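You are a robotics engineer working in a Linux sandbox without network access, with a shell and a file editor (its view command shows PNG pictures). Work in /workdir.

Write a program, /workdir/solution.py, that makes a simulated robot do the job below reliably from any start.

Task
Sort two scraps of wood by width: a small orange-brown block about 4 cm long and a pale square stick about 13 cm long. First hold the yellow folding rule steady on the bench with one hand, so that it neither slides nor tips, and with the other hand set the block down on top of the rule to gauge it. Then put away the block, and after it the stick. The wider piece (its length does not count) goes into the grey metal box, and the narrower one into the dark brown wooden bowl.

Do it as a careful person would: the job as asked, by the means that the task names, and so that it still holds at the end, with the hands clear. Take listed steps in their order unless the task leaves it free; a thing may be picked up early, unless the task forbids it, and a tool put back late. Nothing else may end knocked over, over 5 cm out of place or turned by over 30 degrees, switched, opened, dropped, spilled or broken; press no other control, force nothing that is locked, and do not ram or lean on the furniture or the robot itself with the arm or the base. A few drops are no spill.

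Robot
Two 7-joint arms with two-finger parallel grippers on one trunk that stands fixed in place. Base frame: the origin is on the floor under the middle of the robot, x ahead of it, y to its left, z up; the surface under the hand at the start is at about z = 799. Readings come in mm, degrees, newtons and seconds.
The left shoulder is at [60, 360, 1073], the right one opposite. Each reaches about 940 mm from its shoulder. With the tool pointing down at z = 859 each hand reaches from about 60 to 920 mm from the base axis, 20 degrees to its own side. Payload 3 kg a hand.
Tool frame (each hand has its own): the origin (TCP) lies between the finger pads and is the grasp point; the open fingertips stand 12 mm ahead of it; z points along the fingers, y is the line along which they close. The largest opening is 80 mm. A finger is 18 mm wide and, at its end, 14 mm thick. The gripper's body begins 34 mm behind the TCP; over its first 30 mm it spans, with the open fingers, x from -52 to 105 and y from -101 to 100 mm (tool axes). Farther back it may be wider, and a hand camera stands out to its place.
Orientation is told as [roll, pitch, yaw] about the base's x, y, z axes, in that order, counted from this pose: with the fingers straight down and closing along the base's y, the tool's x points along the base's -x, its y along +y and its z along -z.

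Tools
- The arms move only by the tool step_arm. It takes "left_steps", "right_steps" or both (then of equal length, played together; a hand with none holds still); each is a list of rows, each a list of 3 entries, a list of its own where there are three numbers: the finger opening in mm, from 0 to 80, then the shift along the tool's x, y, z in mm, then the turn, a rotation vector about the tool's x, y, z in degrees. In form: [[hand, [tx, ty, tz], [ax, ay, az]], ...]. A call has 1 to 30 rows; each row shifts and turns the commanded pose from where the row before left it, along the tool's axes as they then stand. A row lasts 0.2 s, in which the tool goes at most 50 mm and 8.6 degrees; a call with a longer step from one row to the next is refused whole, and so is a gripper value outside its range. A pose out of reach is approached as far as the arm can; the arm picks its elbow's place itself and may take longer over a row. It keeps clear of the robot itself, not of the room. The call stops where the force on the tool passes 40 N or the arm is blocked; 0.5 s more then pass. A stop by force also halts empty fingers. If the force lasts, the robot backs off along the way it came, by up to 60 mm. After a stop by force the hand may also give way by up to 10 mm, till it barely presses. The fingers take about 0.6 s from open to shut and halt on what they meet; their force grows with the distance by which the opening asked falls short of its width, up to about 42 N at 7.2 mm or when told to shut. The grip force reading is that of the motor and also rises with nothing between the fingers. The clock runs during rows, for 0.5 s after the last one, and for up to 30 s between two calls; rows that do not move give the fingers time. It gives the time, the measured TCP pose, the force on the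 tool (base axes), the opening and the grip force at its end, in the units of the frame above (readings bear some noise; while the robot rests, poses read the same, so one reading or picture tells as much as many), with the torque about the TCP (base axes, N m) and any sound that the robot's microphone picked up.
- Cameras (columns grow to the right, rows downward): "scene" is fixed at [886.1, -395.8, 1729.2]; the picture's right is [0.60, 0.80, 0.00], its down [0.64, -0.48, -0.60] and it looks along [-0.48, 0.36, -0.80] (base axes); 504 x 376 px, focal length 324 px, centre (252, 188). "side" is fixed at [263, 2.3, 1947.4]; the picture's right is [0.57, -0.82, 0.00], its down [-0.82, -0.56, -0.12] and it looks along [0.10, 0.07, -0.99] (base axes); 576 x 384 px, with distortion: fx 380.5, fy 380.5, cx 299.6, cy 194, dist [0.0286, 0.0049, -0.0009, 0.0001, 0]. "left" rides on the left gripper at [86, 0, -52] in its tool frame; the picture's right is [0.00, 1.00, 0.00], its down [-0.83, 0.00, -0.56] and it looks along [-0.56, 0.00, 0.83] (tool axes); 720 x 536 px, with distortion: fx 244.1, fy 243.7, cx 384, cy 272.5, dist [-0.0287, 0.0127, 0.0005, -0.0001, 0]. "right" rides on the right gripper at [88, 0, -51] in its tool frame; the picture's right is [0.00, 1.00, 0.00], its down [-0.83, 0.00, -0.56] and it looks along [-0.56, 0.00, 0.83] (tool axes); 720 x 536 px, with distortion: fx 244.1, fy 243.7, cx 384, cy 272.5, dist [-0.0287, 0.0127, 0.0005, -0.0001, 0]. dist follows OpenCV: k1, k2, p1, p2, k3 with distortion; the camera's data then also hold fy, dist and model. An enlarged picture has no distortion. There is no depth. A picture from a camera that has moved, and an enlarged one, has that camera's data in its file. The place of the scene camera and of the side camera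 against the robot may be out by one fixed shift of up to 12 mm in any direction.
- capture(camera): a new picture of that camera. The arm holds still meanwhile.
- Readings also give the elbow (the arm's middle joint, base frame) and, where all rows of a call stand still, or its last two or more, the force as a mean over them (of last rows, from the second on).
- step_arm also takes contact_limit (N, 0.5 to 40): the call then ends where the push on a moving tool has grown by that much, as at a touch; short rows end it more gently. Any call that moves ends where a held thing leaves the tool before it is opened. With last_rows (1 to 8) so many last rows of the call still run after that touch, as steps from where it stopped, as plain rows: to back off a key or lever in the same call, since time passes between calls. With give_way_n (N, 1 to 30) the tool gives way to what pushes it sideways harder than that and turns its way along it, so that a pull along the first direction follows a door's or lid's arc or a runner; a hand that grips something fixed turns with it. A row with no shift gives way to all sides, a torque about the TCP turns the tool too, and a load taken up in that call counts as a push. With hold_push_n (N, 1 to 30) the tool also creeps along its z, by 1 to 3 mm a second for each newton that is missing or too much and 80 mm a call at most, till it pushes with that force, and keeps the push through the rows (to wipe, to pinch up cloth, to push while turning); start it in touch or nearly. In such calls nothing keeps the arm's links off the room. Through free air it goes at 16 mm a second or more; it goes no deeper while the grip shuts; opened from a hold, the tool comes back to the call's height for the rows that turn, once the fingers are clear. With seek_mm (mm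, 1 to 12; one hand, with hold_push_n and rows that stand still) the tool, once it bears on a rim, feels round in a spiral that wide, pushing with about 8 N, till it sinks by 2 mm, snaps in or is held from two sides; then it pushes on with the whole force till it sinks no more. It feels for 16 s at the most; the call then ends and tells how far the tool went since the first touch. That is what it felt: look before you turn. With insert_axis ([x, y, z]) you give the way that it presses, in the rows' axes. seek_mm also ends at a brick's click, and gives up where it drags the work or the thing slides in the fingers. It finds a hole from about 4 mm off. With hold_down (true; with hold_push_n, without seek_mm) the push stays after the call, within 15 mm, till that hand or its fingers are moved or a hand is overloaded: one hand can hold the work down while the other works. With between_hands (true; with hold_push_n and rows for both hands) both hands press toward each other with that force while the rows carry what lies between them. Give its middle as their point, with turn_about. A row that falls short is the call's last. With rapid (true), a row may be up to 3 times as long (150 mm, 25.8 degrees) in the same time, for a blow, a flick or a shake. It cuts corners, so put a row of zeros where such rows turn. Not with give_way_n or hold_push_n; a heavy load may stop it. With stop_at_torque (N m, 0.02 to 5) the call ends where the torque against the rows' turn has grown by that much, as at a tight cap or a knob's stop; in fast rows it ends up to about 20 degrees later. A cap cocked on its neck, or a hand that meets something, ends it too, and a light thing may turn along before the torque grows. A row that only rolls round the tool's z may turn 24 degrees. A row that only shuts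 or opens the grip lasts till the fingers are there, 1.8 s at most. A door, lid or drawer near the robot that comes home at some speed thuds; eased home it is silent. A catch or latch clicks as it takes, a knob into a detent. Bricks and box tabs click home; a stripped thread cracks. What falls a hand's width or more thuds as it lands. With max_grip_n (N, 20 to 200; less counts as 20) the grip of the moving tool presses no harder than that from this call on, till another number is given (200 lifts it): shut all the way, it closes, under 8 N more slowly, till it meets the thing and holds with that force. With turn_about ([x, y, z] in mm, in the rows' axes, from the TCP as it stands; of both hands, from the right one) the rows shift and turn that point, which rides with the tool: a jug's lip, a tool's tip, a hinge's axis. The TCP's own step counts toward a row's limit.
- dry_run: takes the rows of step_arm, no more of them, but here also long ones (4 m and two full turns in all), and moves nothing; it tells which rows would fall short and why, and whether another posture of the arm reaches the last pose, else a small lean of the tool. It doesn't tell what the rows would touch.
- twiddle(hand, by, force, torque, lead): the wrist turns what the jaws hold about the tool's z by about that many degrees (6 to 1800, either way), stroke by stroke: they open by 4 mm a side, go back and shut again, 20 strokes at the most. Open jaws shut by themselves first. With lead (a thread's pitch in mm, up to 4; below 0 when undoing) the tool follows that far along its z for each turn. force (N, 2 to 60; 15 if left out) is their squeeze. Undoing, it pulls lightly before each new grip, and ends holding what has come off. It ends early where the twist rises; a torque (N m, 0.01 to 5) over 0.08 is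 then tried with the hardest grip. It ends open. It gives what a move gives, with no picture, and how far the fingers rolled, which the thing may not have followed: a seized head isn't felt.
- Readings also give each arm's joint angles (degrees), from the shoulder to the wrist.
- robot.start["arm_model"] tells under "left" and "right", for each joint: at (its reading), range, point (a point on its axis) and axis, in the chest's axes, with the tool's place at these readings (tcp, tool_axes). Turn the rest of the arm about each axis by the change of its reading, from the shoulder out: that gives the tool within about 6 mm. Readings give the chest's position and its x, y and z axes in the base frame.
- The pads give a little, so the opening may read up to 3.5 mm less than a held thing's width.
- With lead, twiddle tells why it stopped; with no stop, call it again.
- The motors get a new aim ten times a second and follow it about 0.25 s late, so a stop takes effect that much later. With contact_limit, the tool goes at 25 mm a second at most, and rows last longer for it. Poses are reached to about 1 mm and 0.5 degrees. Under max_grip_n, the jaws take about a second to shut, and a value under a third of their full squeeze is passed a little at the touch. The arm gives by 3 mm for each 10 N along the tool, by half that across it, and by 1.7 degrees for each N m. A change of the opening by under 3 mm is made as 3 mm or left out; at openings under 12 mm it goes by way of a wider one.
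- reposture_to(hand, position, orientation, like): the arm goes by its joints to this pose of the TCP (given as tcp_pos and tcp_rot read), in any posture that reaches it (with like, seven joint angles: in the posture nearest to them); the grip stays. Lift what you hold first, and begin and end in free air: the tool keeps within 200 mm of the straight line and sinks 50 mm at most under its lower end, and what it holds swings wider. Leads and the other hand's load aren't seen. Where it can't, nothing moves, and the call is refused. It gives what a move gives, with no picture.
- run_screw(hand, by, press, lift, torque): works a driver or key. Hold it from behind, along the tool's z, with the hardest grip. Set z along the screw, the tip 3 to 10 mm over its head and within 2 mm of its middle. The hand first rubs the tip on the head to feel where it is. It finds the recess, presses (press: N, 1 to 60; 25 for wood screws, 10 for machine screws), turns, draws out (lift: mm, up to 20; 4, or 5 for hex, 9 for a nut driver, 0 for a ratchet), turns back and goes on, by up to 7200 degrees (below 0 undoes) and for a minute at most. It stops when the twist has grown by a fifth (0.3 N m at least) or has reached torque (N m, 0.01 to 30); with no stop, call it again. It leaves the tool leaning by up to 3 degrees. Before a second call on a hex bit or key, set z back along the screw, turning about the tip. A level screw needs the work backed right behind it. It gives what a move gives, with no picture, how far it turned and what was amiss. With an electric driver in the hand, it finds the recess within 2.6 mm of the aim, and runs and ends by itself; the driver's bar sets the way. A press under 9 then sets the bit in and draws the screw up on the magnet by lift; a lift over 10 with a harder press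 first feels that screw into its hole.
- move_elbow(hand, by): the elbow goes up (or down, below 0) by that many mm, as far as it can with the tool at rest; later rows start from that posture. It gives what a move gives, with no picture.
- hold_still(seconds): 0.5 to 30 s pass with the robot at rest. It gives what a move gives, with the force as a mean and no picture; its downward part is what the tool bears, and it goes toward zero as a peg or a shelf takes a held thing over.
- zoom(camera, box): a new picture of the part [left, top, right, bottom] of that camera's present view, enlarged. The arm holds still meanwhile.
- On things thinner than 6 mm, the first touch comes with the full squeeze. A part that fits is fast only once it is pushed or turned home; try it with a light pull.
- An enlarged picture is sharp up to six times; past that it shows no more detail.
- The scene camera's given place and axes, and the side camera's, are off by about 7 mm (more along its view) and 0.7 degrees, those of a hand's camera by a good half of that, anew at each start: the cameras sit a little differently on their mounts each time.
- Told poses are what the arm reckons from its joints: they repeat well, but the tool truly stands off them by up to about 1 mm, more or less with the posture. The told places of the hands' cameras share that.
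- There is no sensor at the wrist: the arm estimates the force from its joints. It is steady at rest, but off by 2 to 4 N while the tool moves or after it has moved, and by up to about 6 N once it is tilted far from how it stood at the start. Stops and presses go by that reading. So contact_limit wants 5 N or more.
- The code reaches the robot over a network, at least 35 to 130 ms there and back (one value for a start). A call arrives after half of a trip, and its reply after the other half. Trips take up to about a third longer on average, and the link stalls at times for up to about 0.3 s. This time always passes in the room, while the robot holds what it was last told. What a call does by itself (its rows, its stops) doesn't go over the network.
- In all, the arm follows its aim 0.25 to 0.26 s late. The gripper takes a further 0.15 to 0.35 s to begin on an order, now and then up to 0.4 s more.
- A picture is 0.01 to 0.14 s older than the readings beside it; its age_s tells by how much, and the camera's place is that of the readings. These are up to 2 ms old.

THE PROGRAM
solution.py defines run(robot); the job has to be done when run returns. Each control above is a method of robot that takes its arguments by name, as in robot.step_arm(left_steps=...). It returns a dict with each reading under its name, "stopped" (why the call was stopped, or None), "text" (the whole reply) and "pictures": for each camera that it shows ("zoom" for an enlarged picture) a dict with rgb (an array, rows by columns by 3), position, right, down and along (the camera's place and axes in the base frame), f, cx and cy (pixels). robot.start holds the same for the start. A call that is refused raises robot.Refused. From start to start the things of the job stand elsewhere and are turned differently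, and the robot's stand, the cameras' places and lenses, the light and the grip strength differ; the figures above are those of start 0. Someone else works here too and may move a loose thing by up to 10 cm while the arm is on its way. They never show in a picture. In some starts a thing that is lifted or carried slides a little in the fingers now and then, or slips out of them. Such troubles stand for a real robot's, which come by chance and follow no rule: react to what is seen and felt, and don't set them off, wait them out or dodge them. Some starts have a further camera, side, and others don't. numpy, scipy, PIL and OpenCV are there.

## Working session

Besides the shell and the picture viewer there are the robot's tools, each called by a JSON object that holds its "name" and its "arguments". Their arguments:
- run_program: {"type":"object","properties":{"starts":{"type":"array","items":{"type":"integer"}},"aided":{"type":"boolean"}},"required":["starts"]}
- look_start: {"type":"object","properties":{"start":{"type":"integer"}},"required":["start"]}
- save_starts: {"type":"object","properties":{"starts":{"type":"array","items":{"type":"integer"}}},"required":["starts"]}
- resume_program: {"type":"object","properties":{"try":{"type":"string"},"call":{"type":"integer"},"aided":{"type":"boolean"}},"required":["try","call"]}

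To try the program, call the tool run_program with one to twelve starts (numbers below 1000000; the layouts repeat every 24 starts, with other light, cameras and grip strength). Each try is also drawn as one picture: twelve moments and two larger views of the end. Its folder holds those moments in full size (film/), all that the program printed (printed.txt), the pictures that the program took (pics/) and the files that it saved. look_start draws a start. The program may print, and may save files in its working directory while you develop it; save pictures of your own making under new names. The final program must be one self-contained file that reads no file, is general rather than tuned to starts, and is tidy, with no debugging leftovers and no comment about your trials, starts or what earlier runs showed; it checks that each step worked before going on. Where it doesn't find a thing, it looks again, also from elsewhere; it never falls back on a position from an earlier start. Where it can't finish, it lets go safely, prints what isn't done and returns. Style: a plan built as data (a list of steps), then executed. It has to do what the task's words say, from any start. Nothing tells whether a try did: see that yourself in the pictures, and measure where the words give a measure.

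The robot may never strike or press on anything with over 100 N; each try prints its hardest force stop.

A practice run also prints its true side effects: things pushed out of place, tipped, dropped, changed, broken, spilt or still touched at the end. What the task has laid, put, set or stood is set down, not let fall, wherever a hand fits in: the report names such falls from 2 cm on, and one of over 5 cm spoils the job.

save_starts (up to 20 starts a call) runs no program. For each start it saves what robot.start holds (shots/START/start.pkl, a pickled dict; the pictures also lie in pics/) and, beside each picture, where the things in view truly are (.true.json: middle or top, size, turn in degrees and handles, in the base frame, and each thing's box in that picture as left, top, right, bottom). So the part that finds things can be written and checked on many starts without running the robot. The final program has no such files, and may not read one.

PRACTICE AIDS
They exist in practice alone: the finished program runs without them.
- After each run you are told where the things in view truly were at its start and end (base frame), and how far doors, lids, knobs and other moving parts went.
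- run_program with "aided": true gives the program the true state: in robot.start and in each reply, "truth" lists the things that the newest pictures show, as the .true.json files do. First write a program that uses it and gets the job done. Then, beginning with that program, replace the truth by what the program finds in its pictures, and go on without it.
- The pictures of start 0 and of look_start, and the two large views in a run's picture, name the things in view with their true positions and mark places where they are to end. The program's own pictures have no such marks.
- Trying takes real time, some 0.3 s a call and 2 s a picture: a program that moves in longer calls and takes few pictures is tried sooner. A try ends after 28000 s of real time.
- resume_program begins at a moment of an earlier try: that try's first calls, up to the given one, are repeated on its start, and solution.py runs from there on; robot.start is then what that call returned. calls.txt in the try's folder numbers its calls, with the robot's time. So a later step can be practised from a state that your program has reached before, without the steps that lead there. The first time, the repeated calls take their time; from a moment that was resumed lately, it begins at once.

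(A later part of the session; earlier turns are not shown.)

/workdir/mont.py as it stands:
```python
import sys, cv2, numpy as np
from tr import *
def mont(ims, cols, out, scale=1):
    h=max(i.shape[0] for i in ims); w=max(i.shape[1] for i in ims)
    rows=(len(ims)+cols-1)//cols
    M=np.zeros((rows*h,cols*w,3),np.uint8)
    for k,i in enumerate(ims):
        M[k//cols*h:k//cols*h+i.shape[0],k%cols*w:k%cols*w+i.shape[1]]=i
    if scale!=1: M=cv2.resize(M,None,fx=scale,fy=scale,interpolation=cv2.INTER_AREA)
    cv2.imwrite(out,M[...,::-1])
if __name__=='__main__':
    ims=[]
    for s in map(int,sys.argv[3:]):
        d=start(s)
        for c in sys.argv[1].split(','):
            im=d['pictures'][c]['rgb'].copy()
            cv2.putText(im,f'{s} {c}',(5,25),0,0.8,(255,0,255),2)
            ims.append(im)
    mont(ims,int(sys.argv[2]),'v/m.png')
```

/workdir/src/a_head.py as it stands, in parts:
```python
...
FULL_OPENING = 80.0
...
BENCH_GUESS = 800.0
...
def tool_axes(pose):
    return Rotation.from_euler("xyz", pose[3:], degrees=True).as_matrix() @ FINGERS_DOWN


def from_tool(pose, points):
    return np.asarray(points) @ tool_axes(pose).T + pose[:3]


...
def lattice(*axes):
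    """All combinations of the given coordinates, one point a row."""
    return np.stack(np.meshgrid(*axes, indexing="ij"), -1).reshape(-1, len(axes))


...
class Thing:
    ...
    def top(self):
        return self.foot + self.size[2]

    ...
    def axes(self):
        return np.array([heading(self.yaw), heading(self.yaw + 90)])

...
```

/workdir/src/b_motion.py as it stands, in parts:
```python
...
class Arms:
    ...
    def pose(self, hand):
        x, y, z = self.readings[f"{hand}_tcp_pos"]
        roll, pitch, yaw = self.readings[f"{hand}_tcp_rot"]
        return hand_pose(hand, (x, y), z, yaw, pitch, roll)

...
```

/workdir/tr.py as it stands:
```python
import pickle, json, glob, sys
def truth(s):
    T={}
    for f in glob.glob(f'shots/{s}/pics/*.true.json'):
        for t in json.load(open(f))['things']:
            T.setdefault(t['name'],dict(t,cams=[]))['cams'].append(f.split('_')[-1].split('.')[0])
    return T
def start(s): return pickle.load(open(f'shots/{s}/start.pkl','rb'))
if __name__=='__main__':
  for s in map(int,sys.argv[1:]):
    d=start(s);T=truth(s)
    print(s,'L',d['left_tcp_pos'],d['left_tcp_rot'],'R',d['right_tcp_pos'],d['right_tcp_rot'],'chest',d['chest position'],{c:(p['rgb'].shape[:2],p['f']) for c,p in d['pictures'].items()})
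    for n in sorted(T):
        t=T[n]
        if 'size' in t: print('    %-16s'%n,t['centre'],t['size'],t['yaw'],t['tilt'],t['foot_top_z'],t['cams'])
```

View /workdir/v/m.png

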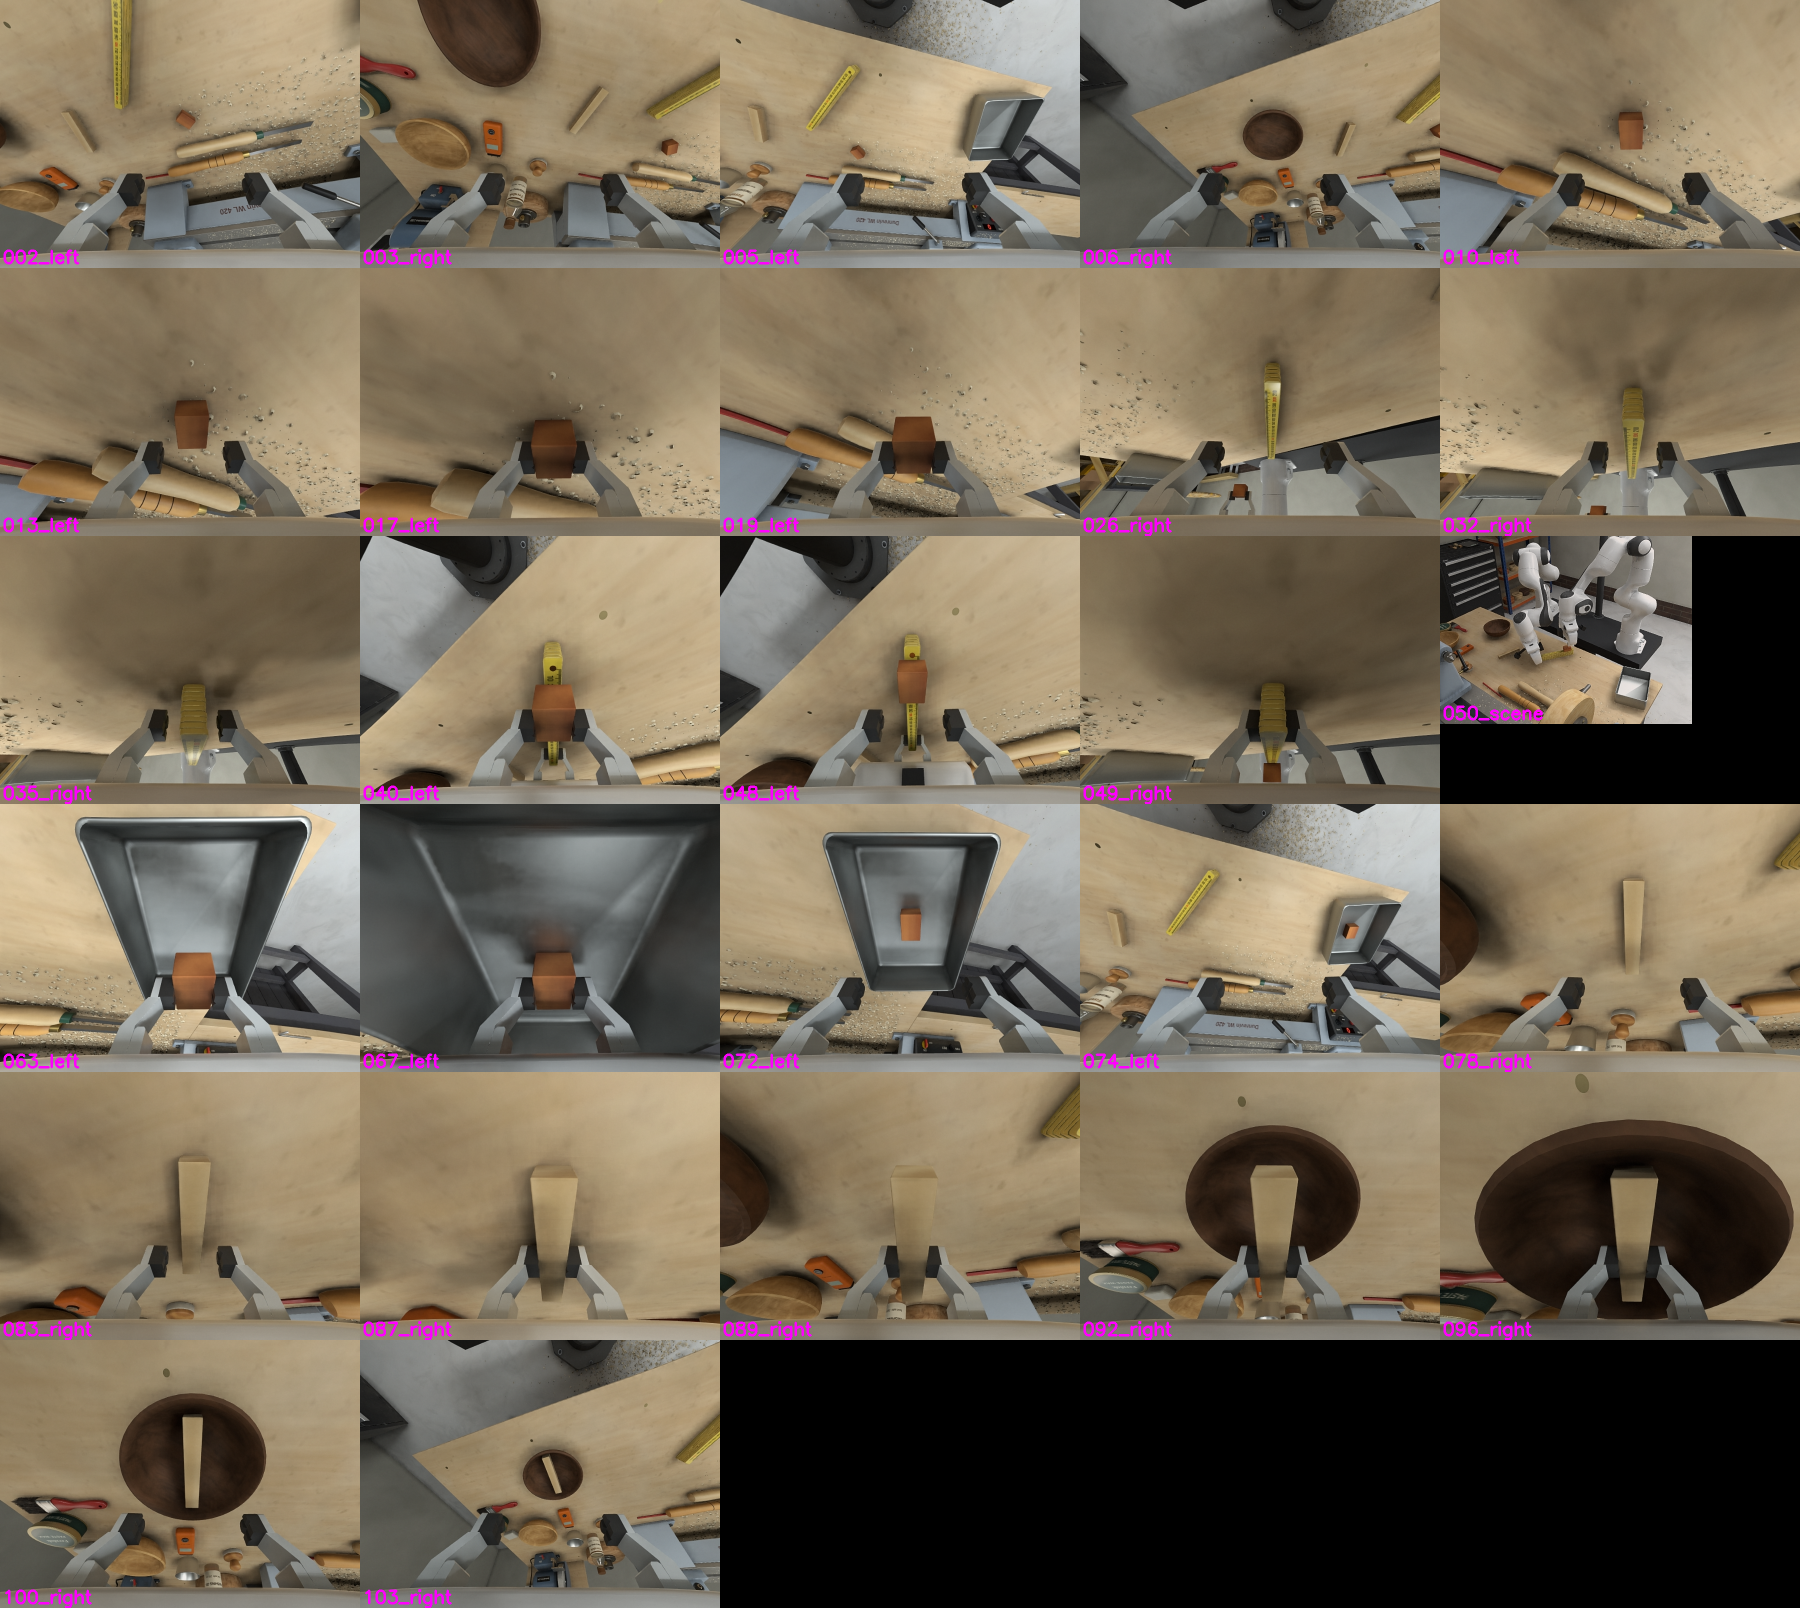

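```bash
cd /workdir; cat > data.py <<'E'
import pickle,glob,json,os,cv2,numpy as np
def load(d):
    L={e['n']:e for e in pickle.load(open(d+'/log.pkl','rb'))}
    caps=[e for e in L.values() if e['call'] in('capture','zoom')]
    out=[]
    fs=sorted(glob.glob(d+'/pics/*.png'))
    k=0
    for f in fs:
        b=os.path.basename(f)[:-4]; n=int(b.split('_')[0]); cam=b.split('_')[1]
        if n==0: e=L[0]
        else: e=caps[k]; k+=1; cam=e['kw']['camera']
        p=json.load(open(f[:-4]+'.json'))
        p={a:(np.array(v,float) if isinstance(v,list) else v) for a,v in p.items()}
        p['rgb']=cv2.imread(f)[...,::-1].copy()
        r=dict(name=b,cam=cam,pic=p,truth=e['truth'],state=e['state'],n=e['n'],call=e['call'])
        if cam in('left','right'):
            r['pose']=np.array(list(e['state'][cam+'_tcp_pos'])+list(e['state'][cam+'_tcp_rot'])); r['width']=e['state'][cam+'_width']
        out.append(r)
    return out
def lib(*parts):
    import types,sys
    m=types.ModuleType('S'); sys.modules['S']=m
    exec(compile(''.join(open('src/'+p+'.py').read() for p in parts),'S','exec'),m.__dict__); return m
E
cat > t2.py <<'E'
from data import *
S=lib('a_head')
for d in ['runs/004_start3','runs/004_start5']:
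  for r in load(d):
    if r['cam']=='right':
        R=S.tool_axes(r['pose']);p=r['pic']
        print(r['name'],np.round(R.T@(p['position']-r['pose'][:3]),1),np.round(R.T@p['along'],4),r['pose'].round())
E
python3 t2.py; python3 -c "
import cv2
a=cv2.imread('runs/002_start0/pics/007_zoom.png')[165:330]
import numpy as np
a=(255*(a/255.)**0.6).astype('uint8')
cv2.imwrite('v/m.png',cv2.resize(np.hstack([a[:,10:190],a[:,525:705]]),None,fx=4,fy=4,interpolation=cv2.INTER_CUBIC))"
```

```text
000_right [ 87.    0.6 -53.5] [-5.621e-01 -6.000e-04  8.270e-01] [ 624. -136. 1140.    0.    0.    0.]
003_right [ 86.6   0.6 -52.9] [-5.634e-01 -5.000e-04  8.262e-01] [ 600. -209. 1050.    0.    0.   15.]
006_right [ 86.5   0.7 -53.1] [-5.617e-01  5.000e-04  8.274e-01] [ 400. -311. 1090.    0.   -0.  -15.]
026_right [ 86.9   0.8 -53. ] [-0.5619 -0.0011  0.8272] [557.  55. 898.   0. -15. 147.]
032_right [ 86.7   0.2 -52.8] [-0.5621 -0.0009  0.827 ] [558.  55. 856.   0. -15. 147.]
035_right [ 86.7   0.3 -53.1] [-5.625e-01 -5.000e-04  8.267e-01] [557.  56. 825.  -0. -15. 147.]
049_right [ 86.8   0.3 -53.3] [-5.616e-01  2.000e-04  8.274e-01] [557.  56. 826.  -0. -14. 147.]
078_right [ 87.1   0.6 -53.2] [-0.5625  0.0009  0.8267] [ 615. -116.  893.    0.   -0.  -14.]
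083_right [ 86.9   0.6 -52.8] [-0.5631  0.0012  0.8263] [ 615. -115.  846.    0.    0.  -14.]
087_right [ 86.7   0.4 -53.2] [-0.5623 -0.      0.8269] [ 615. -115.  818.   -0.    0.  -14.]
089_right [ 87.2   0.8 -52.9] [-5.633e-01  2.000e-04  8.262e-01] [ 615. -116.  906.    0.    0.  -14.]
092_right [ 86.7   0.6 -52.8] [-5.629e-01 -1.000e-04  8.266e-01] [ 513. -338.  905.    0.    0.    3.]
096_right [ 87.1   0.7 -52.9] [-5.627e-01  8.000e-04  8.267e-01] [ 514. -338.  850.    0.   -0.    3.]
100_right [ 87.    0.5 -53. ] [-5.633e-01  1.000e-04  8.262e-01] [ 513. -337.  931.   -0.   -0.    3.]
103_right [ 87.2   0.1 -53. ] [-5.628e-01  8.000e-04  8.266e-01] [ 400. -310. 1091.    0.   -0.  -15.]
000_right [ 84.9   0.5 -50.4] [-0.5628 -0.0012  0.8266] [ 502. -352. 1148.    0.    0.    0.]
003_right [ 85.2   0.6 -50.3] [-0.5633 -0.0017  0.8263] [ 601. -210. 1050.    0.    0.   15.]
006_right [ 85.1   0.3 -50.4] [-0.5631 -0.0013  0.8263] [ 399. -310. 1090.   -0.   -0.  -15.]
026_right [ 84.8   0.9 -50.3] [-0.5613 -0.0015  0.8276] [ 518. -189.  908.    0.  -15.  140.]
032_right [ 85.1   0.9 -50.6] [-5.617e-01 -5.000e-04  8.272e-01] [ 518. -190.  865.   -0.  -15.  140.]
035_right [ 85.1   0.5 -50.3] [-0.5619 -0.0009  0.8272] [ 518. -189.  833.    0.  -15.  140.]
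050_right [ 85.1   0.5 -50.5] [-5.611e-01 -3.000e-04  8.278e-01] [ 519. -189.  833.    0.  -14.  140.]
079_right [ 85.2   0.6 -50.4] [-0.5615 -0.0009  0.8275] [ 631. -292.  900.    0.    0.   74.]
084_right [ 85.1   0.6 -50.4] [-0.5615 -0.0012  0.8276] [ 632. -293.  854.   -0.   -0.   74.]
088_right [ 85.1   0.7 -50.4] [-0.5614 -0.0023  0.8275] [ 630. -293.  825.    0.    0.   74.]
090_right [ 85.3   0.4 -50.4] [-0.562  -0.0017  0.8271] [ 631. -294.  914.    0.    0.   74.]
093_right [ 85.2   0.7 -49.9] [-0.5626 -0.0017  0.8267] [ 458. -456.  913.    0.   -0.  -14.]
097_right [ 85.1   0.5 -50.1] [-0.5637 -0.0012  0.826 ] [ 458. -456.  857.   -0.   -0.  -14.]
101_right [ 84.9   0.5 -50.4] [-0.5636 -0.0019  0.826 ] [ 458. -456.  939.   -0.   -0.  -13.]
104_right [ 84.9   0.4 -50.6] [-0.5626 -0.0013  0.8267] [ 401. -311. 1100.    0.    0.  -15.]
```

View /workdir/v/m.png

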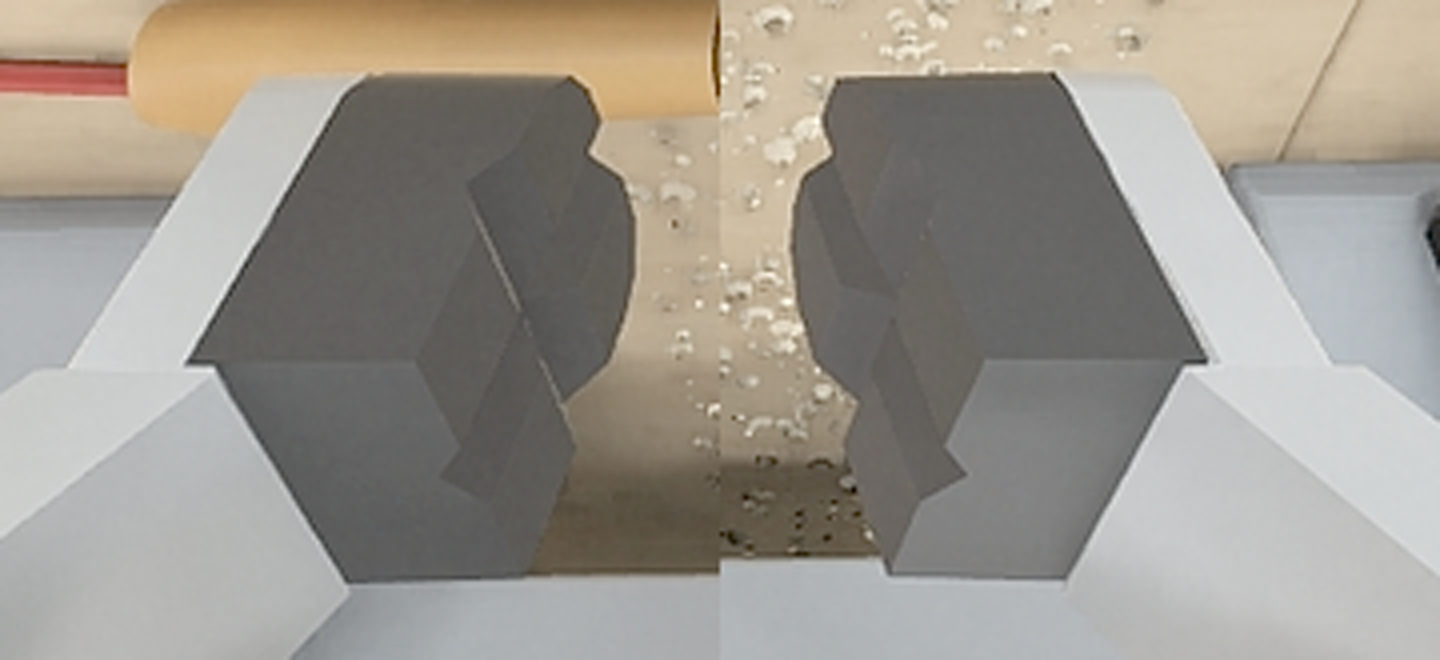

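```bash
cd /workdir; cat > src/c_view.py <<'E'
# --------------------------------------------------------------------------
# Pictures and calibration
# --------------------------------------------------------------------------

def sample(image, pixels):
    """The image's values at an array (rows by columns by 2) of pixel places."""
    return cv2.remap(image, np.clip(pixels, -9, 9999).astype(np.float32), None,
                     cv2.INTER_LINEAR, borderMode=cv2.BORDER_REPLICATE)


def plane_grid(area, z, step):
    """Points of a level plane as an array; rows go along x and columns along y."""
    xs, ys = (np.arange(low, high, step) for low, high in area)
    return lattice(xs, ys, [z]).reshape(len(xs), len(ys), 3)


def fill_hull(mask, pixels, value):
    hull = cv2.convexHull(np.clip(pixels, -2000, 3000).round().astype(np.int32))
    cv2.fillConvexPoly(mask, hull, value)


def peak_shift(before, peak, after):
    """Where the parabola through three neighbouring values has its top."""
    return np.clip((after - before) / np.maximum(4 * peak - 2 * before - 2 * after, 1e-9), -0.5, 0.5)


class View:
    """A picture with its camera. A hand's camera also knows that hand's pose and opening."""

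    def __init__(self, picture, pose=None, opening=FULL_OPENING):
        self.picture, self.pose, self.opening = picture, pose, opening
        self.focal = np.array([picture["f"], picture.get("fy", picture["f"])])
        self.centre = np.array([picture["cx"], picture["cy"]]) - 0.5
        self.lens = np.array(picture.get("dist", np.zeros(5)), float)
        self.remount(np.zeros(6))
        red, green, blue = cv2.split(np.log(
            cv2.GaussianBlur(picture["rgb"].astype(np.float32), (0, 0), 0.8) + 6))
        self.tones = cv2.merge([(red + green) / 2, red - green, green - blue])
        self.clear = self._clear_of_hand()
        tones, seen = self.on_plane(((330, 700), (-500, 500)), BENCH_GUESS, 8.0)
        self.tones -= np.median(tones[seen] if seen.sum() > 50 else self.tones[self.clear > 0], axis=0)

    def remount(self, mount):
        """Corrects the camera's place by a shift and a turn in its own axes."""
        told = np.array([self.picture[key] for key in ("right", "down", "along")], float)
        self.position = np.array(self.picture["position"], float) + mount[:3] @ told
        self.axes = Rotation.from_rotvec(mount[3:], degrees=True).as_matrix() @ told

    def _clear_of_hand(self):
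        clear = np.pad(np.ones(np.array(self.tones.shape[:2]) - 4, np.uint8), 2)
        if self.pose is not None:
            for side in (-1, 1):
                for levels in (((12, 0, 15), (-6, 0, 15)), ((-6, 9, 18), (-24, 9, 27), (-36, 2, 27))):
                    corners = [[x, side * (self.opening / 2 + y), z]
                               for z, *ys in levels for y in ys for x in (-11, 11)]
                    fill_hull(clear, self.project(from_tool(self.pose, corners)), 0)
            clear[int(0.87 * len(clear)):] = 0
        return clear

    def project(self, points):
        local = (points - self.position) @ self.axes.T
        depth = np.maximum(local[..., 2], 0.4 * np.linalg.norm(local[..., :2], axis=-1) + 1e-6)
        x, y = local[..., 0] / depth, local[..., 1] / depth
        k1, k2, p1, p2, k3 = self.lens
        r2 = x * x + y * y
        gain = 1 + r2 * (k1 + r2 * (k2 + r2 * k3))
        bent = np.stack([x * gain + 2 * p1 * x * y + p2 * (r2 + 2 * x * x),
                         y * gain + 2 * p2 * x * y + p1 * (r2 + 2 * y * y)], -1)
        return bent * self.focal + self.centre

    def cast(self, pixels, z):
        """The points of a level plane that are seen at these pixels."""
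        straight = cv2.undistortPoints(((pixels - self.centre) / self.focal)[:, None], np.eye(3), self.lens)
        rays = np.column_stack([straight[:, 0], np.ones(len(pixels))]) @ self.axes
        return self.position + rays * (z - self.position[2]) / rays[:, 2:]

    def sees(self, pixels):
        return sample(self.clear * np.float32(1), pixels) > 0.99

    def on_plane(self, area, z, step):
        """The picture as if it lay in a level plane: tones, and where they are known."""
        pixels = self.project(plane_grid(area, z, step))
        return sample(self.tones, pixels), self.sees(pixels)


PAD_OUTLINE = np.array([[8.7, 1.0, 11.5], [8.7, 11.0, 11.5], [8.7, 11.0, -5.6], [8.7, 10.0, -5.6], [-8.7, 10.0, -5.6], [-8.7, 1.0, -5.6]])


def find_pad(view, side):
    """The middle of a finger's dark pad: its place, and the pixel where it shows."""
    outline = from_tool(view.pose, (PAD_OUTLINE + [0, view.opening / 2, 0]) * [1, side, 1])
    corners = view.project(outline)
    points, normals = [], []
    for a, b in zip(corners, corners[1:]):
        count = int(np.linalg.norm(b - a) / 2)
        points += list(np.linspace(a, b, count)[1:-1])
        normals += [side * np.array([b[1] - a[1], a[0] - b[0]]) / np.linalg.norm(b - a)] * (count - 2)
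    points, normals = np.array(points), 1.2 * np.array(normals)
    light = np.exp(0.5 * view.tones[..., 0])
    best = np.zeros(2)
    for reach, step in ((30, 1.0), (1.5, 0.1)):
        steps = np.arange(-reach, reach + step, step)
        shifts = best + lattice(steps, steps)
        moved = shifts[:, None] + points
        rise = sample(light, moved + normals) - sample(light, moved - normals)
        best = shifts[np.argmax(rise.sum(axis=1))]
    middle = outline.mean(axis=0)
    return middle, view.project(middle) + best


def match_grain(first, second, bench, reach):
    """Pixels at which two views show the same patches of the bench top."""
    step, half = 1.5, 14
    middle = (first.pose[:2] + second.pose[:2]) / 2
    area = ((middle[0] - 200, middle[0] + 300), (middle[1] - 350, middle[1] + 350))
    grid = plane_grid(area, bench, step)
    grains, bare = [], True
    for view in (first, second):
        tones, seen = view.on_plane(area, bench, step)
        light = tones[..., 0]
        grain = cv2.GaussianBlur(light, (0, 0), 1.0) - cv2.GaussianBlur(light, (0, 0), 3.5)
        grains.append(np.tanh(grain / 0.03))
        bare = bare & seen & (np.abs(cv2.blur(tones, (3, 3))[..., 1:]).max(axis=2) < 0.1)
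    bare = ndimage.minimum_filter(bare, 2 * half + 7)
    wide = half + reach
    pairs = []
    for i, j in lattice(*(np.arange(wide, n - wide, half) for n in bare.shape)):
        if bare[i, j]:
            fit = cv2.matchTemplate(grains[1][i - wide:i + wide + 1, j - wide:j + wide + 1],
                                    grains[0][i - half:i + half + 1, j - half:j + half + 1], cv2.TM_CCOEFF_NORMED)
            a, b = np.unravel_index(fit.argmax(), fit.shape)
            if fit[a, b] > 0.55 and 0 < min(a, b) and max(a, b) < 2 * reach:
                shift = np.array([a + peak_shift(*fit[a - 1:a + 2, b]), b + peak_shift(*fit[a, b - 1:b + 2]), reach])
                pairs.append([grid[i, j], grid[i, j] + step * (shift - reach)])
    pairs = np.array(pairs).reshape(-1, 2, 3)
    return first.project(pairs[:, 0]), second.project(pairs[:, 1])


def calibrate(views):
    """How a hand's camera sits on its mount, and how high the bench is.

    The camera has to see the finger pads where they are, and the grain of the
    bench at the same place from every pose.
    """
    pads = [(view, *find_pad(view, side)) for view in views for side in (-1, 1)]

    def misfit(unknowns, matches):
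        for view in views:
            view.remount(unknowns[:6])
        bench = BENCH_GUESS + unknowns[6]
        terms = [unknowns / [5, 5, 5, 0.5, 0.5, 0.5, 100]]
        terms += [4 * (view.project(place) - pixel) for view, place, pixel in pads]
        terms += [(a.cast(in_a, bench) - b.cast(in_b, bench))[:, :2].ravel() for a, b, in_a, in_b in matches]
        return np.concatenate(terms)

    unknowns = least_squares(misfit, np.zeros(7), args=([],), loss="soft_l1").x
    for reach, scale in ((24, 3.0), (4, 1.0)):
        misfit(unknowns, [])
        matches = [(a, b, *match_grain(a, b, BENCH_GUESS + unknowns[6], reach))
                   for a, b in itertools.combinations(views, 2)]
        matches = [match for match in matches if len(match[2])]
        unknowns = least_squares(misfit, unknowns, args=(matches,), loss="cauchy", f_scale=scale).x
    global DBG; DBG = (misfit(unknowns, matches), pads, matches)
    return unknowns[:6], BENCH_GUESS + unknowns[6], sum(len(match[2]) for match in matches)


E
cat > t3.py <<'E'
from data import *
import time,sys
S=lib('a_head','c_view')
np.set_printoptions(precision=2,suppress=True,linewidth=200)
for d in sorted(glob.glob('runs/00[34]_*')):
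  D=load(d)
  for h in('left','right'):
    rs=[r for r in D if r['cam']==h][:3]
    t=time.time()
    vs=[S.View(r['pic'],r['pose'],r['width']) for r in rs]
    m,b,n=S.calibrate(vs)
    res=S.DBG[0]
    print(d[-8:],h,m,round(b-rs[0]['truth']['box']['foot_top_z'][0],1),n,'pad',np.abs(res[7:19]/4).max().round(2),'res',np.median(np.abs(res[19:])).round(2),round(time.time()-t,1))
E
python3 t3.py
```

```text
3_start0 left [ 2.22  4.01  4.12 -0.08  0.11 -0.28] -0.8 791 pad 8.34 res 0.27 0.6
3_start0 right [-4.66  5.3   7.78  0.09 -0.05 -0.12] 0.6 734 pad 1.39 res 0.26 0.5
4_start1 left [-2.26  1.95  4.01 -0.41  0.61 -0.62] -1.2 387 pad 9.19 res 0.47 0.5
4_start1 right [-6.08  0.66  3.22 -0.25  0.14 -0.3 ] -0.1 553 pad 7.78 res 0.29 0.5
_start10 left [-3.01 -2.03 -9.73 -0.37 -0.21  0.03] 2.8 334 pad 6.8 res 0.53 0.6
_start10 right [ 1.06  1.8  -6.58  0.39  0.04 -0.24] 1.8 689 pad 6.8 res 0.35 0.6
_start11 left [-0.19  4.47 -6.64  0.41 -0.17 -0.09] 0.5 640 pad 8.48 res 0.36 0.6
_start11 right [-1.13  0.97 -6.72 -0.14  0.15 -0.11] 0.7 547 pad 8.16 res 0.41 0.5
_start13 left [ 0.65 -1.03 -4.32  0.19 -0.1   0.12] 1.7 581 pad 4.89 res 0.35 0.5
_start13 right [ 0.63  0.08  5.41  0.24 -0.25 -0.5 ] 1.0 772 pad 1.43 res 0.26 0.5
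4_start2 left [ -0.92   3.4  -11.64   0.05   0.61   0.03] 1.0 702 pad 10.82 res 0.32 0.6
4_start2 right [ -4.37   4.98 -13.51  -0.12  -0.31  -0.05] 7.5 773 pad 16.17 res 0.26 0.5
4_start3 left [-0.92  3.54  9.32  0.08 -0.3  -0.4 ] -2.2 696 pad 10.97 res 0.33 0.6
4_start3 right [-0.69 -0.02  3.13  0.04 -0.01  0.37] 0.6 643 pad 5.13 res 0.3 0.5
4_start4 left [-0.23 -1.02 -9.53 -0.17 -0.22  0.08] 4.6 415 pad 1.76 res 0.47 0.6
4_start4 right [ 0.94  0.63  6.87 -0.3   0.28  0.21] 0.4 754 pad 4.17 res 0.37 0.6
4_start5 left [ 0.26 -0.25 -9.53 -0.28  0.34 -0.3 ] 0.1 666 pad 8.63 res 0.39 0.6
4_start5 right [ -4.15   3.58 -13.61   0.72  -0.28  -0.12] 1.1 825 pad 7.18 res 0.26 0.6
4_start6 left [ 0.95 -0.94  4.14  0.05  0.03  0.07] -0.5 539 pad 8.79 res 0.4 0.6
4_start6 right [ 1.34 -2.21 -7.89 -0.19  0.15 -0.01] 1.5 744 pad 6.84 res 0.38 0.6
4_start7 left [ 1.72  0.55  4.26  0.17 -0.04  0.39] -1.5 374 pad 7.88 res 0.52 0.5
4_start7 right [-2.12 -2.37 -7.04  0.06 -0.   -1.  ] 4.5 261 pad 0.98 res 0.67 0.5
4_start8 left [-3.15  4.44  7.89  0.51  0.18  0.02] 2.2 445 pad 1.55 res 0.41 0.6
4_start8 right [ 1.54 -0.53 -2.2   0.17 -0.19 -0.13] 1.8 980 pad 5.79 res 0.21 0.6
4_start9 left [-3.2  -0.53  0.49 -0.35 -0.2   0.32] -1.1 807 pad 7.64 res 0.43 0.7
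4_start9 right [ 3.94 -0.38 -2.7   0.66 -0.05 -0.6 ] 3.3 338 pad 1.66 res 0.59 0.6
```

```bash
cd /workdir; cat > t4.py <<'E'
from data import *
from mont import mont
from scipy.optimize import least_squares
import itertools
S=lib('a_head','c_view')
np.set_printoptions(precision=2,suppress=True,linewidth=200)
out={};A=[];B=[]
for d in sorted(glob.glob('runs/00[34]_*')):
  D=load(d)
  for h in('left','right'):
    rs=[r for r in D if r['cam']==h and r['width']>79]
    rs=rs[:4] if h=='left' else rs[:5]
    vs=[S.View(r['pic'],r['pose'],r['width']) for r in rs]
    T=rs[0]['truth']; bench=np.mean([T[n]['foot_top_z'][0] for n in('box','rule','block','stick')])
    def mis(u,M):
        for v in vs: v.remount(u)
        return np.concatenate([u/[5,5,5,.5,.5,.5]]+[(a.cast(x,bench)-b.cast(y,bench))[:,:2].ravel() for a,b,x,y in M])
    u=np.zeros(6)
    for reach,sc in((12,3),(4,.7)):
        mis(u,[])
        M=[(a,b,*S.match_grain(a,b,bench,reach)) for a,b in itertools.combinations(vs,2)]; M=[m for m in M if len(m[2])]
        u=least_squares(mis,u,args=(M,),loss='cauchy',f_scale=sc).x
    res=mis(u,M); out[d,h]=u
    v=vs[1]
    print(d[-8:],h,u,np.median(np.abs(res)).round(2),S.tool_axes(v.pose).T@(v.position-v.pose[:3]))
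    for v in vs[:3]:
        ys=np.r_[np.arange(-58,-36,.1),np.arange(36,58,.1)]
        g=S.lattice([8.7],ys,np.arange(15,-10,-.1)).reshape(len(ys),-1,3).transpose(1,0,2)
        A.append(S.sample(v.picture['rgb'],v.project(S.from_tool(v.pose,g))))
        g=S.lattice(np.arange(12,-13,-.1),ys,[-5.6]).reshape(-1,len(ys),3)
        B.append(S.sample(v.picture['rgb'],v.project(S.from_tool(v.pose,g))))
pickle.dump(out,open('mounts.pkl','wb'))
ims=[np.mean(A,0).astype('uint8'),A[0],A[7],np.mean(B,0).astype('uint8'),B[0],B[7]]
for im in ims:
    im[::50,::3]=(255,0,0); im[::3,[80,180,260,360]]=(255,0,0)
mont(ims,3,'v/m.png')
E
python3 t4.py
```

```text
3_start0 left [ 2.04  3.32  2.54 -0.11 -0.02 -0.17] 0.31 [ 83.26   2.41 -52.46]
3_start0 right [-4.62  6.3   8.31 -0.01 -0.07 -0.04] 0.34 [ 78.22  -4.25 -48.97]
4_start1 left [-2.35  0.87  1.94 -0.3   0.47 -0.56] 0.49 [ 85.61  -1.66 -51.99]
4_start1 right [-5.28  0.53  3.01 -0.2   0.15 -0.22] 0.32 [ 84.7   -4.84 -50.56]
_start10 left [-0.75 -0.14 -5.91 -0.43  0.21 -0.11] 0.5 [ 90.59  -1.02 -57.56]
_start10 right [ 1.33  1.36 -5.48  0.39  0.08 -0.19] 0.38 [ 88.74   1.7  -58.39]
_start11 left [ 0.28  4.44 -6.12  0.4  -0.18 -0.09] 0.4 [ 86.79   0.66 -60.06]
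_start11 right [-0.21  0.93 -5.68 -0.16  0.14 -0.09] 0.45 [ 89.46   0.   -58.07]
_start13 left [-0.12  0.15 -1.72 -0.02  0.01  0.02] 0.32 [ 88.08  -0.08 -54.21]
_start13 right [-0.08  0.96  6.41  0.26 -0.32 -0.38] 0.28 [ 82.88   0.28 -48.34]
4_start2 left [ -0.72   2.04 -11.13   0.18   0.56   0.02] 0.38 [ 90.57  -0.31 -61.01]
4_start2 right [-3.69 -0.36 -7.65 -0.12 -0.17 -0.16] 0.3 [ 91.44  -2.88 -59.13]
4_start3 left [-2.17  1.46  6.96  0.14 -0.44 -0.25] 0.51 [ 82.25  -1.78 -47.81]
4_start3 right [-1.31  1.09  3.57 -0.05 -0.06  0.42] 0.36 [ 83.64  -0.73 -50.61]
4_start4 left [ 0.39  1.03 -4.53 -0.21  0.12 -0.35] 0.46 [ 88.78   0.63 -57.38]
4_start4 right [ 0.6   0.95  7.74 -0.31  0.21  0.17] 0.38 [ 81.86   1.26 -47.09]
4_start5 left [ 0.01 -0.57 -9.76 -0.26  0.3  -0.31] 0.38 [ 92.17   0.06 -59.35]
4_start5 right [ -4.06   3.35 -12.51   0.76  -0.3   -0.06] 0.27 [ 89.47  -3.49 -62.53]
4_start6 left [ 0.55 -0.54  4.17  0.02  0.09  0.06] 0.39 [ 85.3    0.77 -48.95]
4_start6 right [ 2.35 -1.97 -5.69 -0.27  0.06  0.15] 0.41 [ 91.69   3.23 -56.65]
4_start7 left [ 2.85 -0.01  2.54  0.32 -0.02  0.47] 0.49 [ 85.93   3.18 -50.84]
4_start7 right [-2.74 -0.91 -2.54  0.06 -0.33 -0.47] 0.58 [ 89.13  -2.12 -54.69]
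4_start8 left [-2.26  4.96  9.98  0.42  0.29 -0.02] 0.41 [ 77.62  -2.37 -47.12]
4_start8 right [ 1.98 -0.78 -0.63  0.11 -0.19 -0.05] 0.26 [ 88.05   2.46 -52.94]
4_start9 left [-3.39  0.27 -0.32 -0.38 -0.21  0.34] 0.43 [ 87.24  -3.24 -53.17]
4_start9 right [ 2.91  1.55  0.64  0.43 -0.3  -0.44] 0.55 [ 85.36   3.34 -53.59]
```

View /workdir/v/m.png

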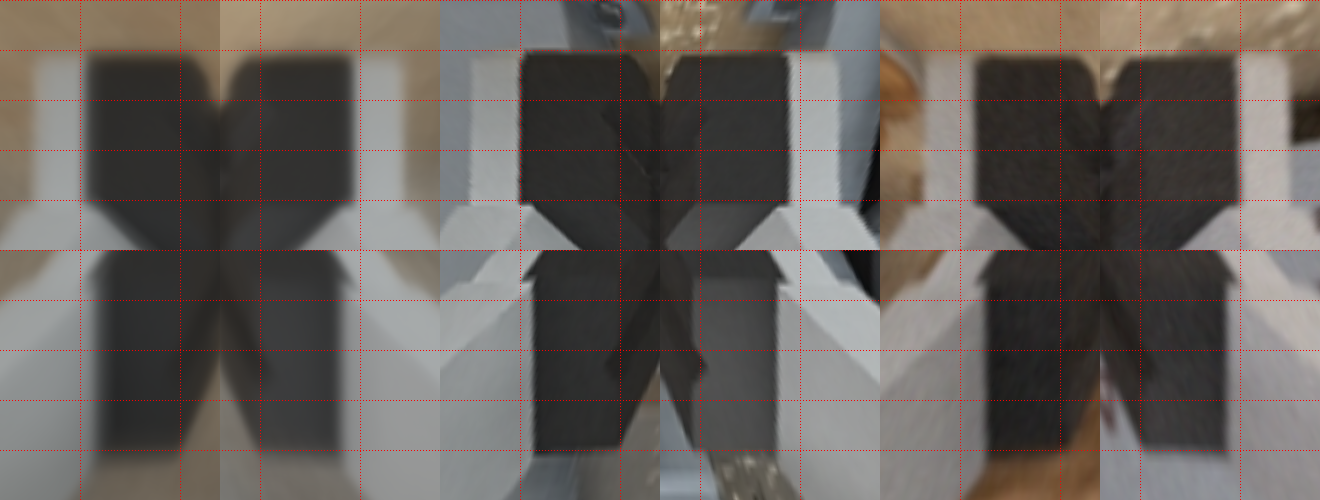

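```bash
cd /workdir; python3 - <<'E'
s=open('src/c_view.py').read()
s=s.replace("[[8.7, 1.0, 11.5], [8.7, 11.0, 11.5], [8.7, 11.0, -5.6], [8.7, 10.0, -5.6], [-8.7, 10.0, -5.6], [-8.7, 1.0, -5.6]]","[[8.7, 0.0, 9.3], [8.7, 9.3, 9.3], [8.7, 9.3, -5.5],\n                        [8.7, 8.1, -5.6], [-8.4, 8.1, -5.6], [-8.4, 0.0, -5.6]]")
s=s.replace("""    pads = [(view, *find_pad(view, side)) for view in views for side in (-1, 1)]

    def misfit(unknowns, matches):
        for view in views:
            view.remount(unknowns[:6])
""","""    def remount(unknowns):
        for view in views:
            view.remount(unknowns[:6])

    def misfit(unknowns):
        remount(unknowns)
""")
a=s.index("    unknowns = least_squares(misfit, np.zeros(7)"); b=s.index("    return unknowns[:6]")
s=s[:a]+"""    unknowns = np.zeros(7)
    for reach, scale in ((0, 20.0), (24, 3.0), (4, 1.0)):
        pads = [(view, *find_pad(view, side)) for view in views for side in (-1, 1)]
        matches = [(a, b, *match_grain(a, b, BENCH_GUESS + unknowns[6], reach))
                   for a, b in itertools.combinations(views, 2) if reach]
        matches = [match for match in matches if len(match[2])]
        unknowns = least_squares(misfit, unknowns, loss="cauchy", f_scale=scale).x
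        remount(unknowns)
    global DBG; DBG = (misfit(unknowns), pads, matches)
"""+s[b:]
open('src/c_view.py','w').write(s)
E
cat > t3.py <<'E'
from data import *
import time,sys
S=lib('a_head','c_view')
np.set_printoptions(precision=2,suppress=True,linewidth=200)
M=pickle.load(open('mounts.pkl','rb'));E=[]
for d in sorted(glob.glob('runs/00[34]_*')):
  D=load(d)
  for h in('left','right'):
    rs=[r for r in D if r['cam']==h][:3]
    vs=[S.View(r['pic'],r['pose'],r['width']) for r in rs]
    m,b,n=S.calibrate(vs)
    res=S.DBG[0]; e=b-rs[0]['truth']['box']['foot_top_z'][0]; E.append([*(m-M[d,h]),e])
    print(d[-8:],h,m-M[d,h],round(e,1),n,'pad',np.abs(res[7:19]/4).max().round(2),'res',np.median(np.abs(res[19:])).round(2))
print(np.mean(E,0),np.std(E,0))
E
python3 t3.py
```

```text
3_start0 left [ 0.59  0.53  0.53  0.04  0.08 -0.06] -0.3 798 pad 1.08 res 0.26
3_start0 right [ 0.05 -0.21  0.15  0.03 -0.03 -0.05] 0.2 729 pad 1.49 res 0.26
4_start1 left [ 0.65  0.79  1.48 -0.05  0.14 -0.02] -0.8 380 pad 5.21 res 0.46
4_start1 right [ 0.11  0.57  0.38 -0.08 -0.02 -0.02] 0.1 542 pad 1.73 res 0.31
_start10 left [-1.1  -0.15  0.57 -0.09 -0.14 -0.07] -1.1 319 pad 1.17 res 0.56
_start10 right [ 0.12  0.22 -0.06 -0.03 -0.06 -0.02] 0.9 689 pad 0.68 res 0.35
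_start11 left [-0.13 -0.36  0.27  0.01  0.01 -0.  ] -0.5 642 pad 1.7 res 0.37
_start11 right [ 0.4   0.31  0.04 -0.05 -0.02  0.02] 0.4 530 pad 1.53 res 0.4
_start13 left [ 0.46 -0.08 -0.19  0.04 -0.01  0.02] 0.0 585 pad 1.12 res 0.33
_start13 right [ 0.16  0.16  0.4  -0.07 -0.07 -0.05] 0.1 784 pad 1.52 res 0.27
4_start2 left [-0.16  0.53  0.04 -0.09  0.03  0.01] 0.1 702 pad 1.03 res 0.32
4_start2 right [-0.24  0.35  0.19  0.01 -0.08  0.05] 0.1 777 pad 0.78 res 0.25
4_start3 left [ 1.81  2.03  1.51 -0.02  0.13 -0.12] -1.6 687 pad 9.07 res 0.33
4_start3 right [ 0.37 -0.69 -0.45  0.07  0.02 -0.06] 0.7 647 pad 3.28 res 0.31
4_start4 left [ 0.27 -0.38 -0.23 -0.08 -0.03  0.16] 0.4 431 pad 1.67 res 0.46
4_start4 right [ 0.8   0.33 -0.42 -0.03  0.04  0.09] 0.3 759 pad 0.51 res 0.37
4_start5 left [ 0.06 -0.5  -0.13  0.04 -0.02  0.01] -0.1 669 pad 1.19 res 0.37
4_start5 right [ 0.36 -0.21  0.65 -0.05 -0.03 -0.01] -0.3 807 pad 0.64 res 0.26
4_start6 left [-0.91 -0.16 -0.59 -0.02 -0.08 -0.02] 0.2 529 pad 1.23 res 0.39
4_start6 right [-0.29  0.1  -0.7   0.01  0.03 -0.1 ] 0.5 750 pad 1.47 res 0.39
4_start7 left [-2.61  1.07  1.42 -0.22 -0.04 -0.11] -0.7 363 pad 0.94 res 0.54
4_start7 right [-0.01  0.08 -0.18 -0.05  0.05 -0.18] 0.6 250 pad 0.48 res 0.65
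4_start8 left [-0.1   0.72 -0.25  0.    0.04 -0.05] 0.5 447 pad 1.8 res 0.41
4_start8 right [-0.    0.42 -0.92  0.02 -0.02 -0.04] 1.4 978 pad 1.87 res 0.21
4_start9 left [ 1.08 -0.97  0.48  0.08  0.02  0.03] -1.0 808 pad 1.32 res 0.44
4_start9 right [ 0.15 -0.29  0.16  0.06 -0.03 -0.  ] 0.5 345 pad 1.76 res 0.56
[ 0.07  0.16  0.16 -0.02 -0.   -0.02  0.03] [0.77 0.6  0.61 0.06 0.06 0.07 0.66]
```

```bash
cd /workdir; python3 - <<'E'
s=open('src/c_view.py').read()
a=s.index("def find_pad"); b=s.index("def match_grain")
s=s[:a]+'''def pad_outline(view, side):
    return from_tool(view.pose, (PAD_OUTLINE + [0, view.opening / 2, 0]) * [1, side, 1])


def find_pad(views, side):
    """The pixel at which all these views show the middle of a finger's dark pad."""
    outline = pad_outline(views[0], side)
    corners = views[0].project(outline)
    points, normals = [], []
    for a, b in zip(corners, corners[1:]):
        inner = list(np.linspace(a, b, int(np.linalg.norm(b - a) / 2))[1:-1])
        points += inner
        normals += [side * np.array([b[1] - a[1], a[0] - b[0]]) / np.linalg.norm(b - a)] * len(inner)
    points, normals = np.array(points), 1.2 * np.array(normals)
    light = np.mean([np.exp(0.5 * view.tones[..., 0]) for view in views], axis=0)
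    best = np.zeros(2)
    for reach, step in ((30, 1.0), (1.5, 0.1)):
        steps = np.arange(-reach, reach + step, step)
        shifts = best + lattice(steps, steps)
        moved = shifts[:, None] + points
        rise = sample(light, moved + normals) - sample(light, moved - normals)
        best = shifts[np.argmax(np.tanh(rise / 0.25).sum(axis=1))]
    return views[0].project(outline.mean(axis=0)) + best


'''+s[b:]
s=s.replace("""        pads = [(view, *find_pad(view, side)) for view in views for side in (-1, 1)]
""","""        pads = {side: find_pad(views, side) for side in (-1, 1)}
""")
s=s.replace("""        terms += [4 * (view.project(place) - pixel) for view, place, pixel in pads]
        terms += [(a.cast(in_a, bench) - b.cast(in_b, bench))[:, :2].ravel() for a, b, in_a, in_b in matches]
""","""        for side, pixel in pads.items():
            terms += [2 * (view.project(pad_outline(view, side).mean(axis=0)) - pixel) for view in views]
        for a, b, in_a, in_b in matches:
            apart = (a.cast(in_a, bench) - b.cast(in_b, bench))[:, :2].ravel()
            terms.append(apart / np.sqrt(1 + (apart / scale) ** 2))
""")
s=s.replace('least_squares(misfit, unknowns, loss="cauchy", f_scale=scale)','least_squares(misfit, unknowns)')
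open('src/c_view.py','w').write(s)
E
sed -i "s/    print(d\[-8:\],h.*/    print(d[-8:],h,(m-M[d,h])[:3],round(e,1),n,'pad',(res[7:19]\/2).reshape(2,3,2).mean(1).ravel())/" t3.py; python3 t3.py
```

```text
3_start0 left [0.63 0.4  0.48] -0.4 797 pad [-0.2   0.15  0.25 -0.36]
3_start0 right [ 0.08 -0.14  0.45] -0.1 728 pad [ 0.24  0.1  -0.15  0.08]
4_start1 left [-0.38 -0.19 -0.4 ] 0.1 376 pad [-0.15 -0.08  0.12 -0.05]
4_start1 right [0.3  0.4  0.05] 0.3 540 pad [ 0.04  0.02  0.18 -0.1 ]
_start10 left [-1.15 -0.08  0.7 ] -1.3 322 pad [ 0.03 -0.21 -0.02  0.23]
_start10 right [ 0.18  0.27 -0.06] 0.9 686 pad [ 0.1  -0.1   0.09  0.11]
_start11 left [ 0.01 -0.32  0.43] -0.6 640 pad [0.27 0.02 0.03 0.1 ]
_start11 right [0.64 0.31 0.1 ] 0.4 537 pad [ 0.18  0.32  0.01 -0.25]
_start13 left [ 0.61  0.01 -0.06] -0.1 586 pad [ 0.17  0.05 -0.05  0.04]
_start13 right [0.23 0.23 0.62] 0.0 784 pad [ 0.08  0.03 -0.2   0.09]
4_start2 left [-0.19  0.38  0.03] 0.0 703 pad [ 0.01 -0.16  0.14  0.11]
4_start2 right [-0.26  0.32  0.12] 0.2 778 pad [-0.16 -0.14  0.13  0.02]
4_start3 left [ 0.26  0.98 -0.64] 0.1 681 pad [-0.59  0.01  0.32 -0.47]
4_start3 right [-0.21 -0.16  0.51] 0.2 647 pad [-0.01  0.25 -0.33 -0.11]
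4_start4 left [ 0.16 -0.3  -0.47] 0.5 429 pad [ 0.04 -0.06  0.06  0.05]
4_start4 right [ 0.82  0.35 -0.44] 0.3 760 pad [ 0.08 -0.15  0.04  0.16]
4_start5 left [ 0.02 -0.65 -0.47] 0.1 669 pad [-0.17 -0.12  0.18 -0.01]
4_start5 right [ 0.35 -0.17  0.7 ] -0.3 807 pad [ 0.16  0.   -0.16  0.15]
4_start6 left [-1.03 -0.35 -0.66] 0.2 530 pad [-0.21  0.15  0.06 -0.28]
4_start6 right [-0.22  0.28 -0.36] 0.3 750 pad [ 0.2   0.46  0.02 -0.38]
4_start7 left [-2.64  1.15  1.5 ] -0.7 365 pad [-0.07 -0.12 -0.18  0.16]
4_start7 right [-0.08  0.13 -0.03] 0.5 247 pad [-0.01  0.05 -0.   -0.05]
4_start8 left [-0.34  0.67 -0.55] 0.8 452 pad [ 0.02  0.03 -0.03 -0.01]
4_start8 right [-0.09  0.36 -1.03] 1.5 977 pad [ 0.07  0.03  0.08 -0.03]
4_start9 left [ 1.13 -0.88  0.45] -1.1 811 pad [ 0.09 -0.09  0.05  0.1 ]
4_start9 right [ 0.03 -0.31  0.02] 0.8 349 pad [-0.04 -0.04  0.06 -0.01]
[-0.04  0.1   0.04 -0.01 -0.02 -0.02  0.1 ] [0.72 0.45 0.55 0.07 0.05 0.06 0.59]
```

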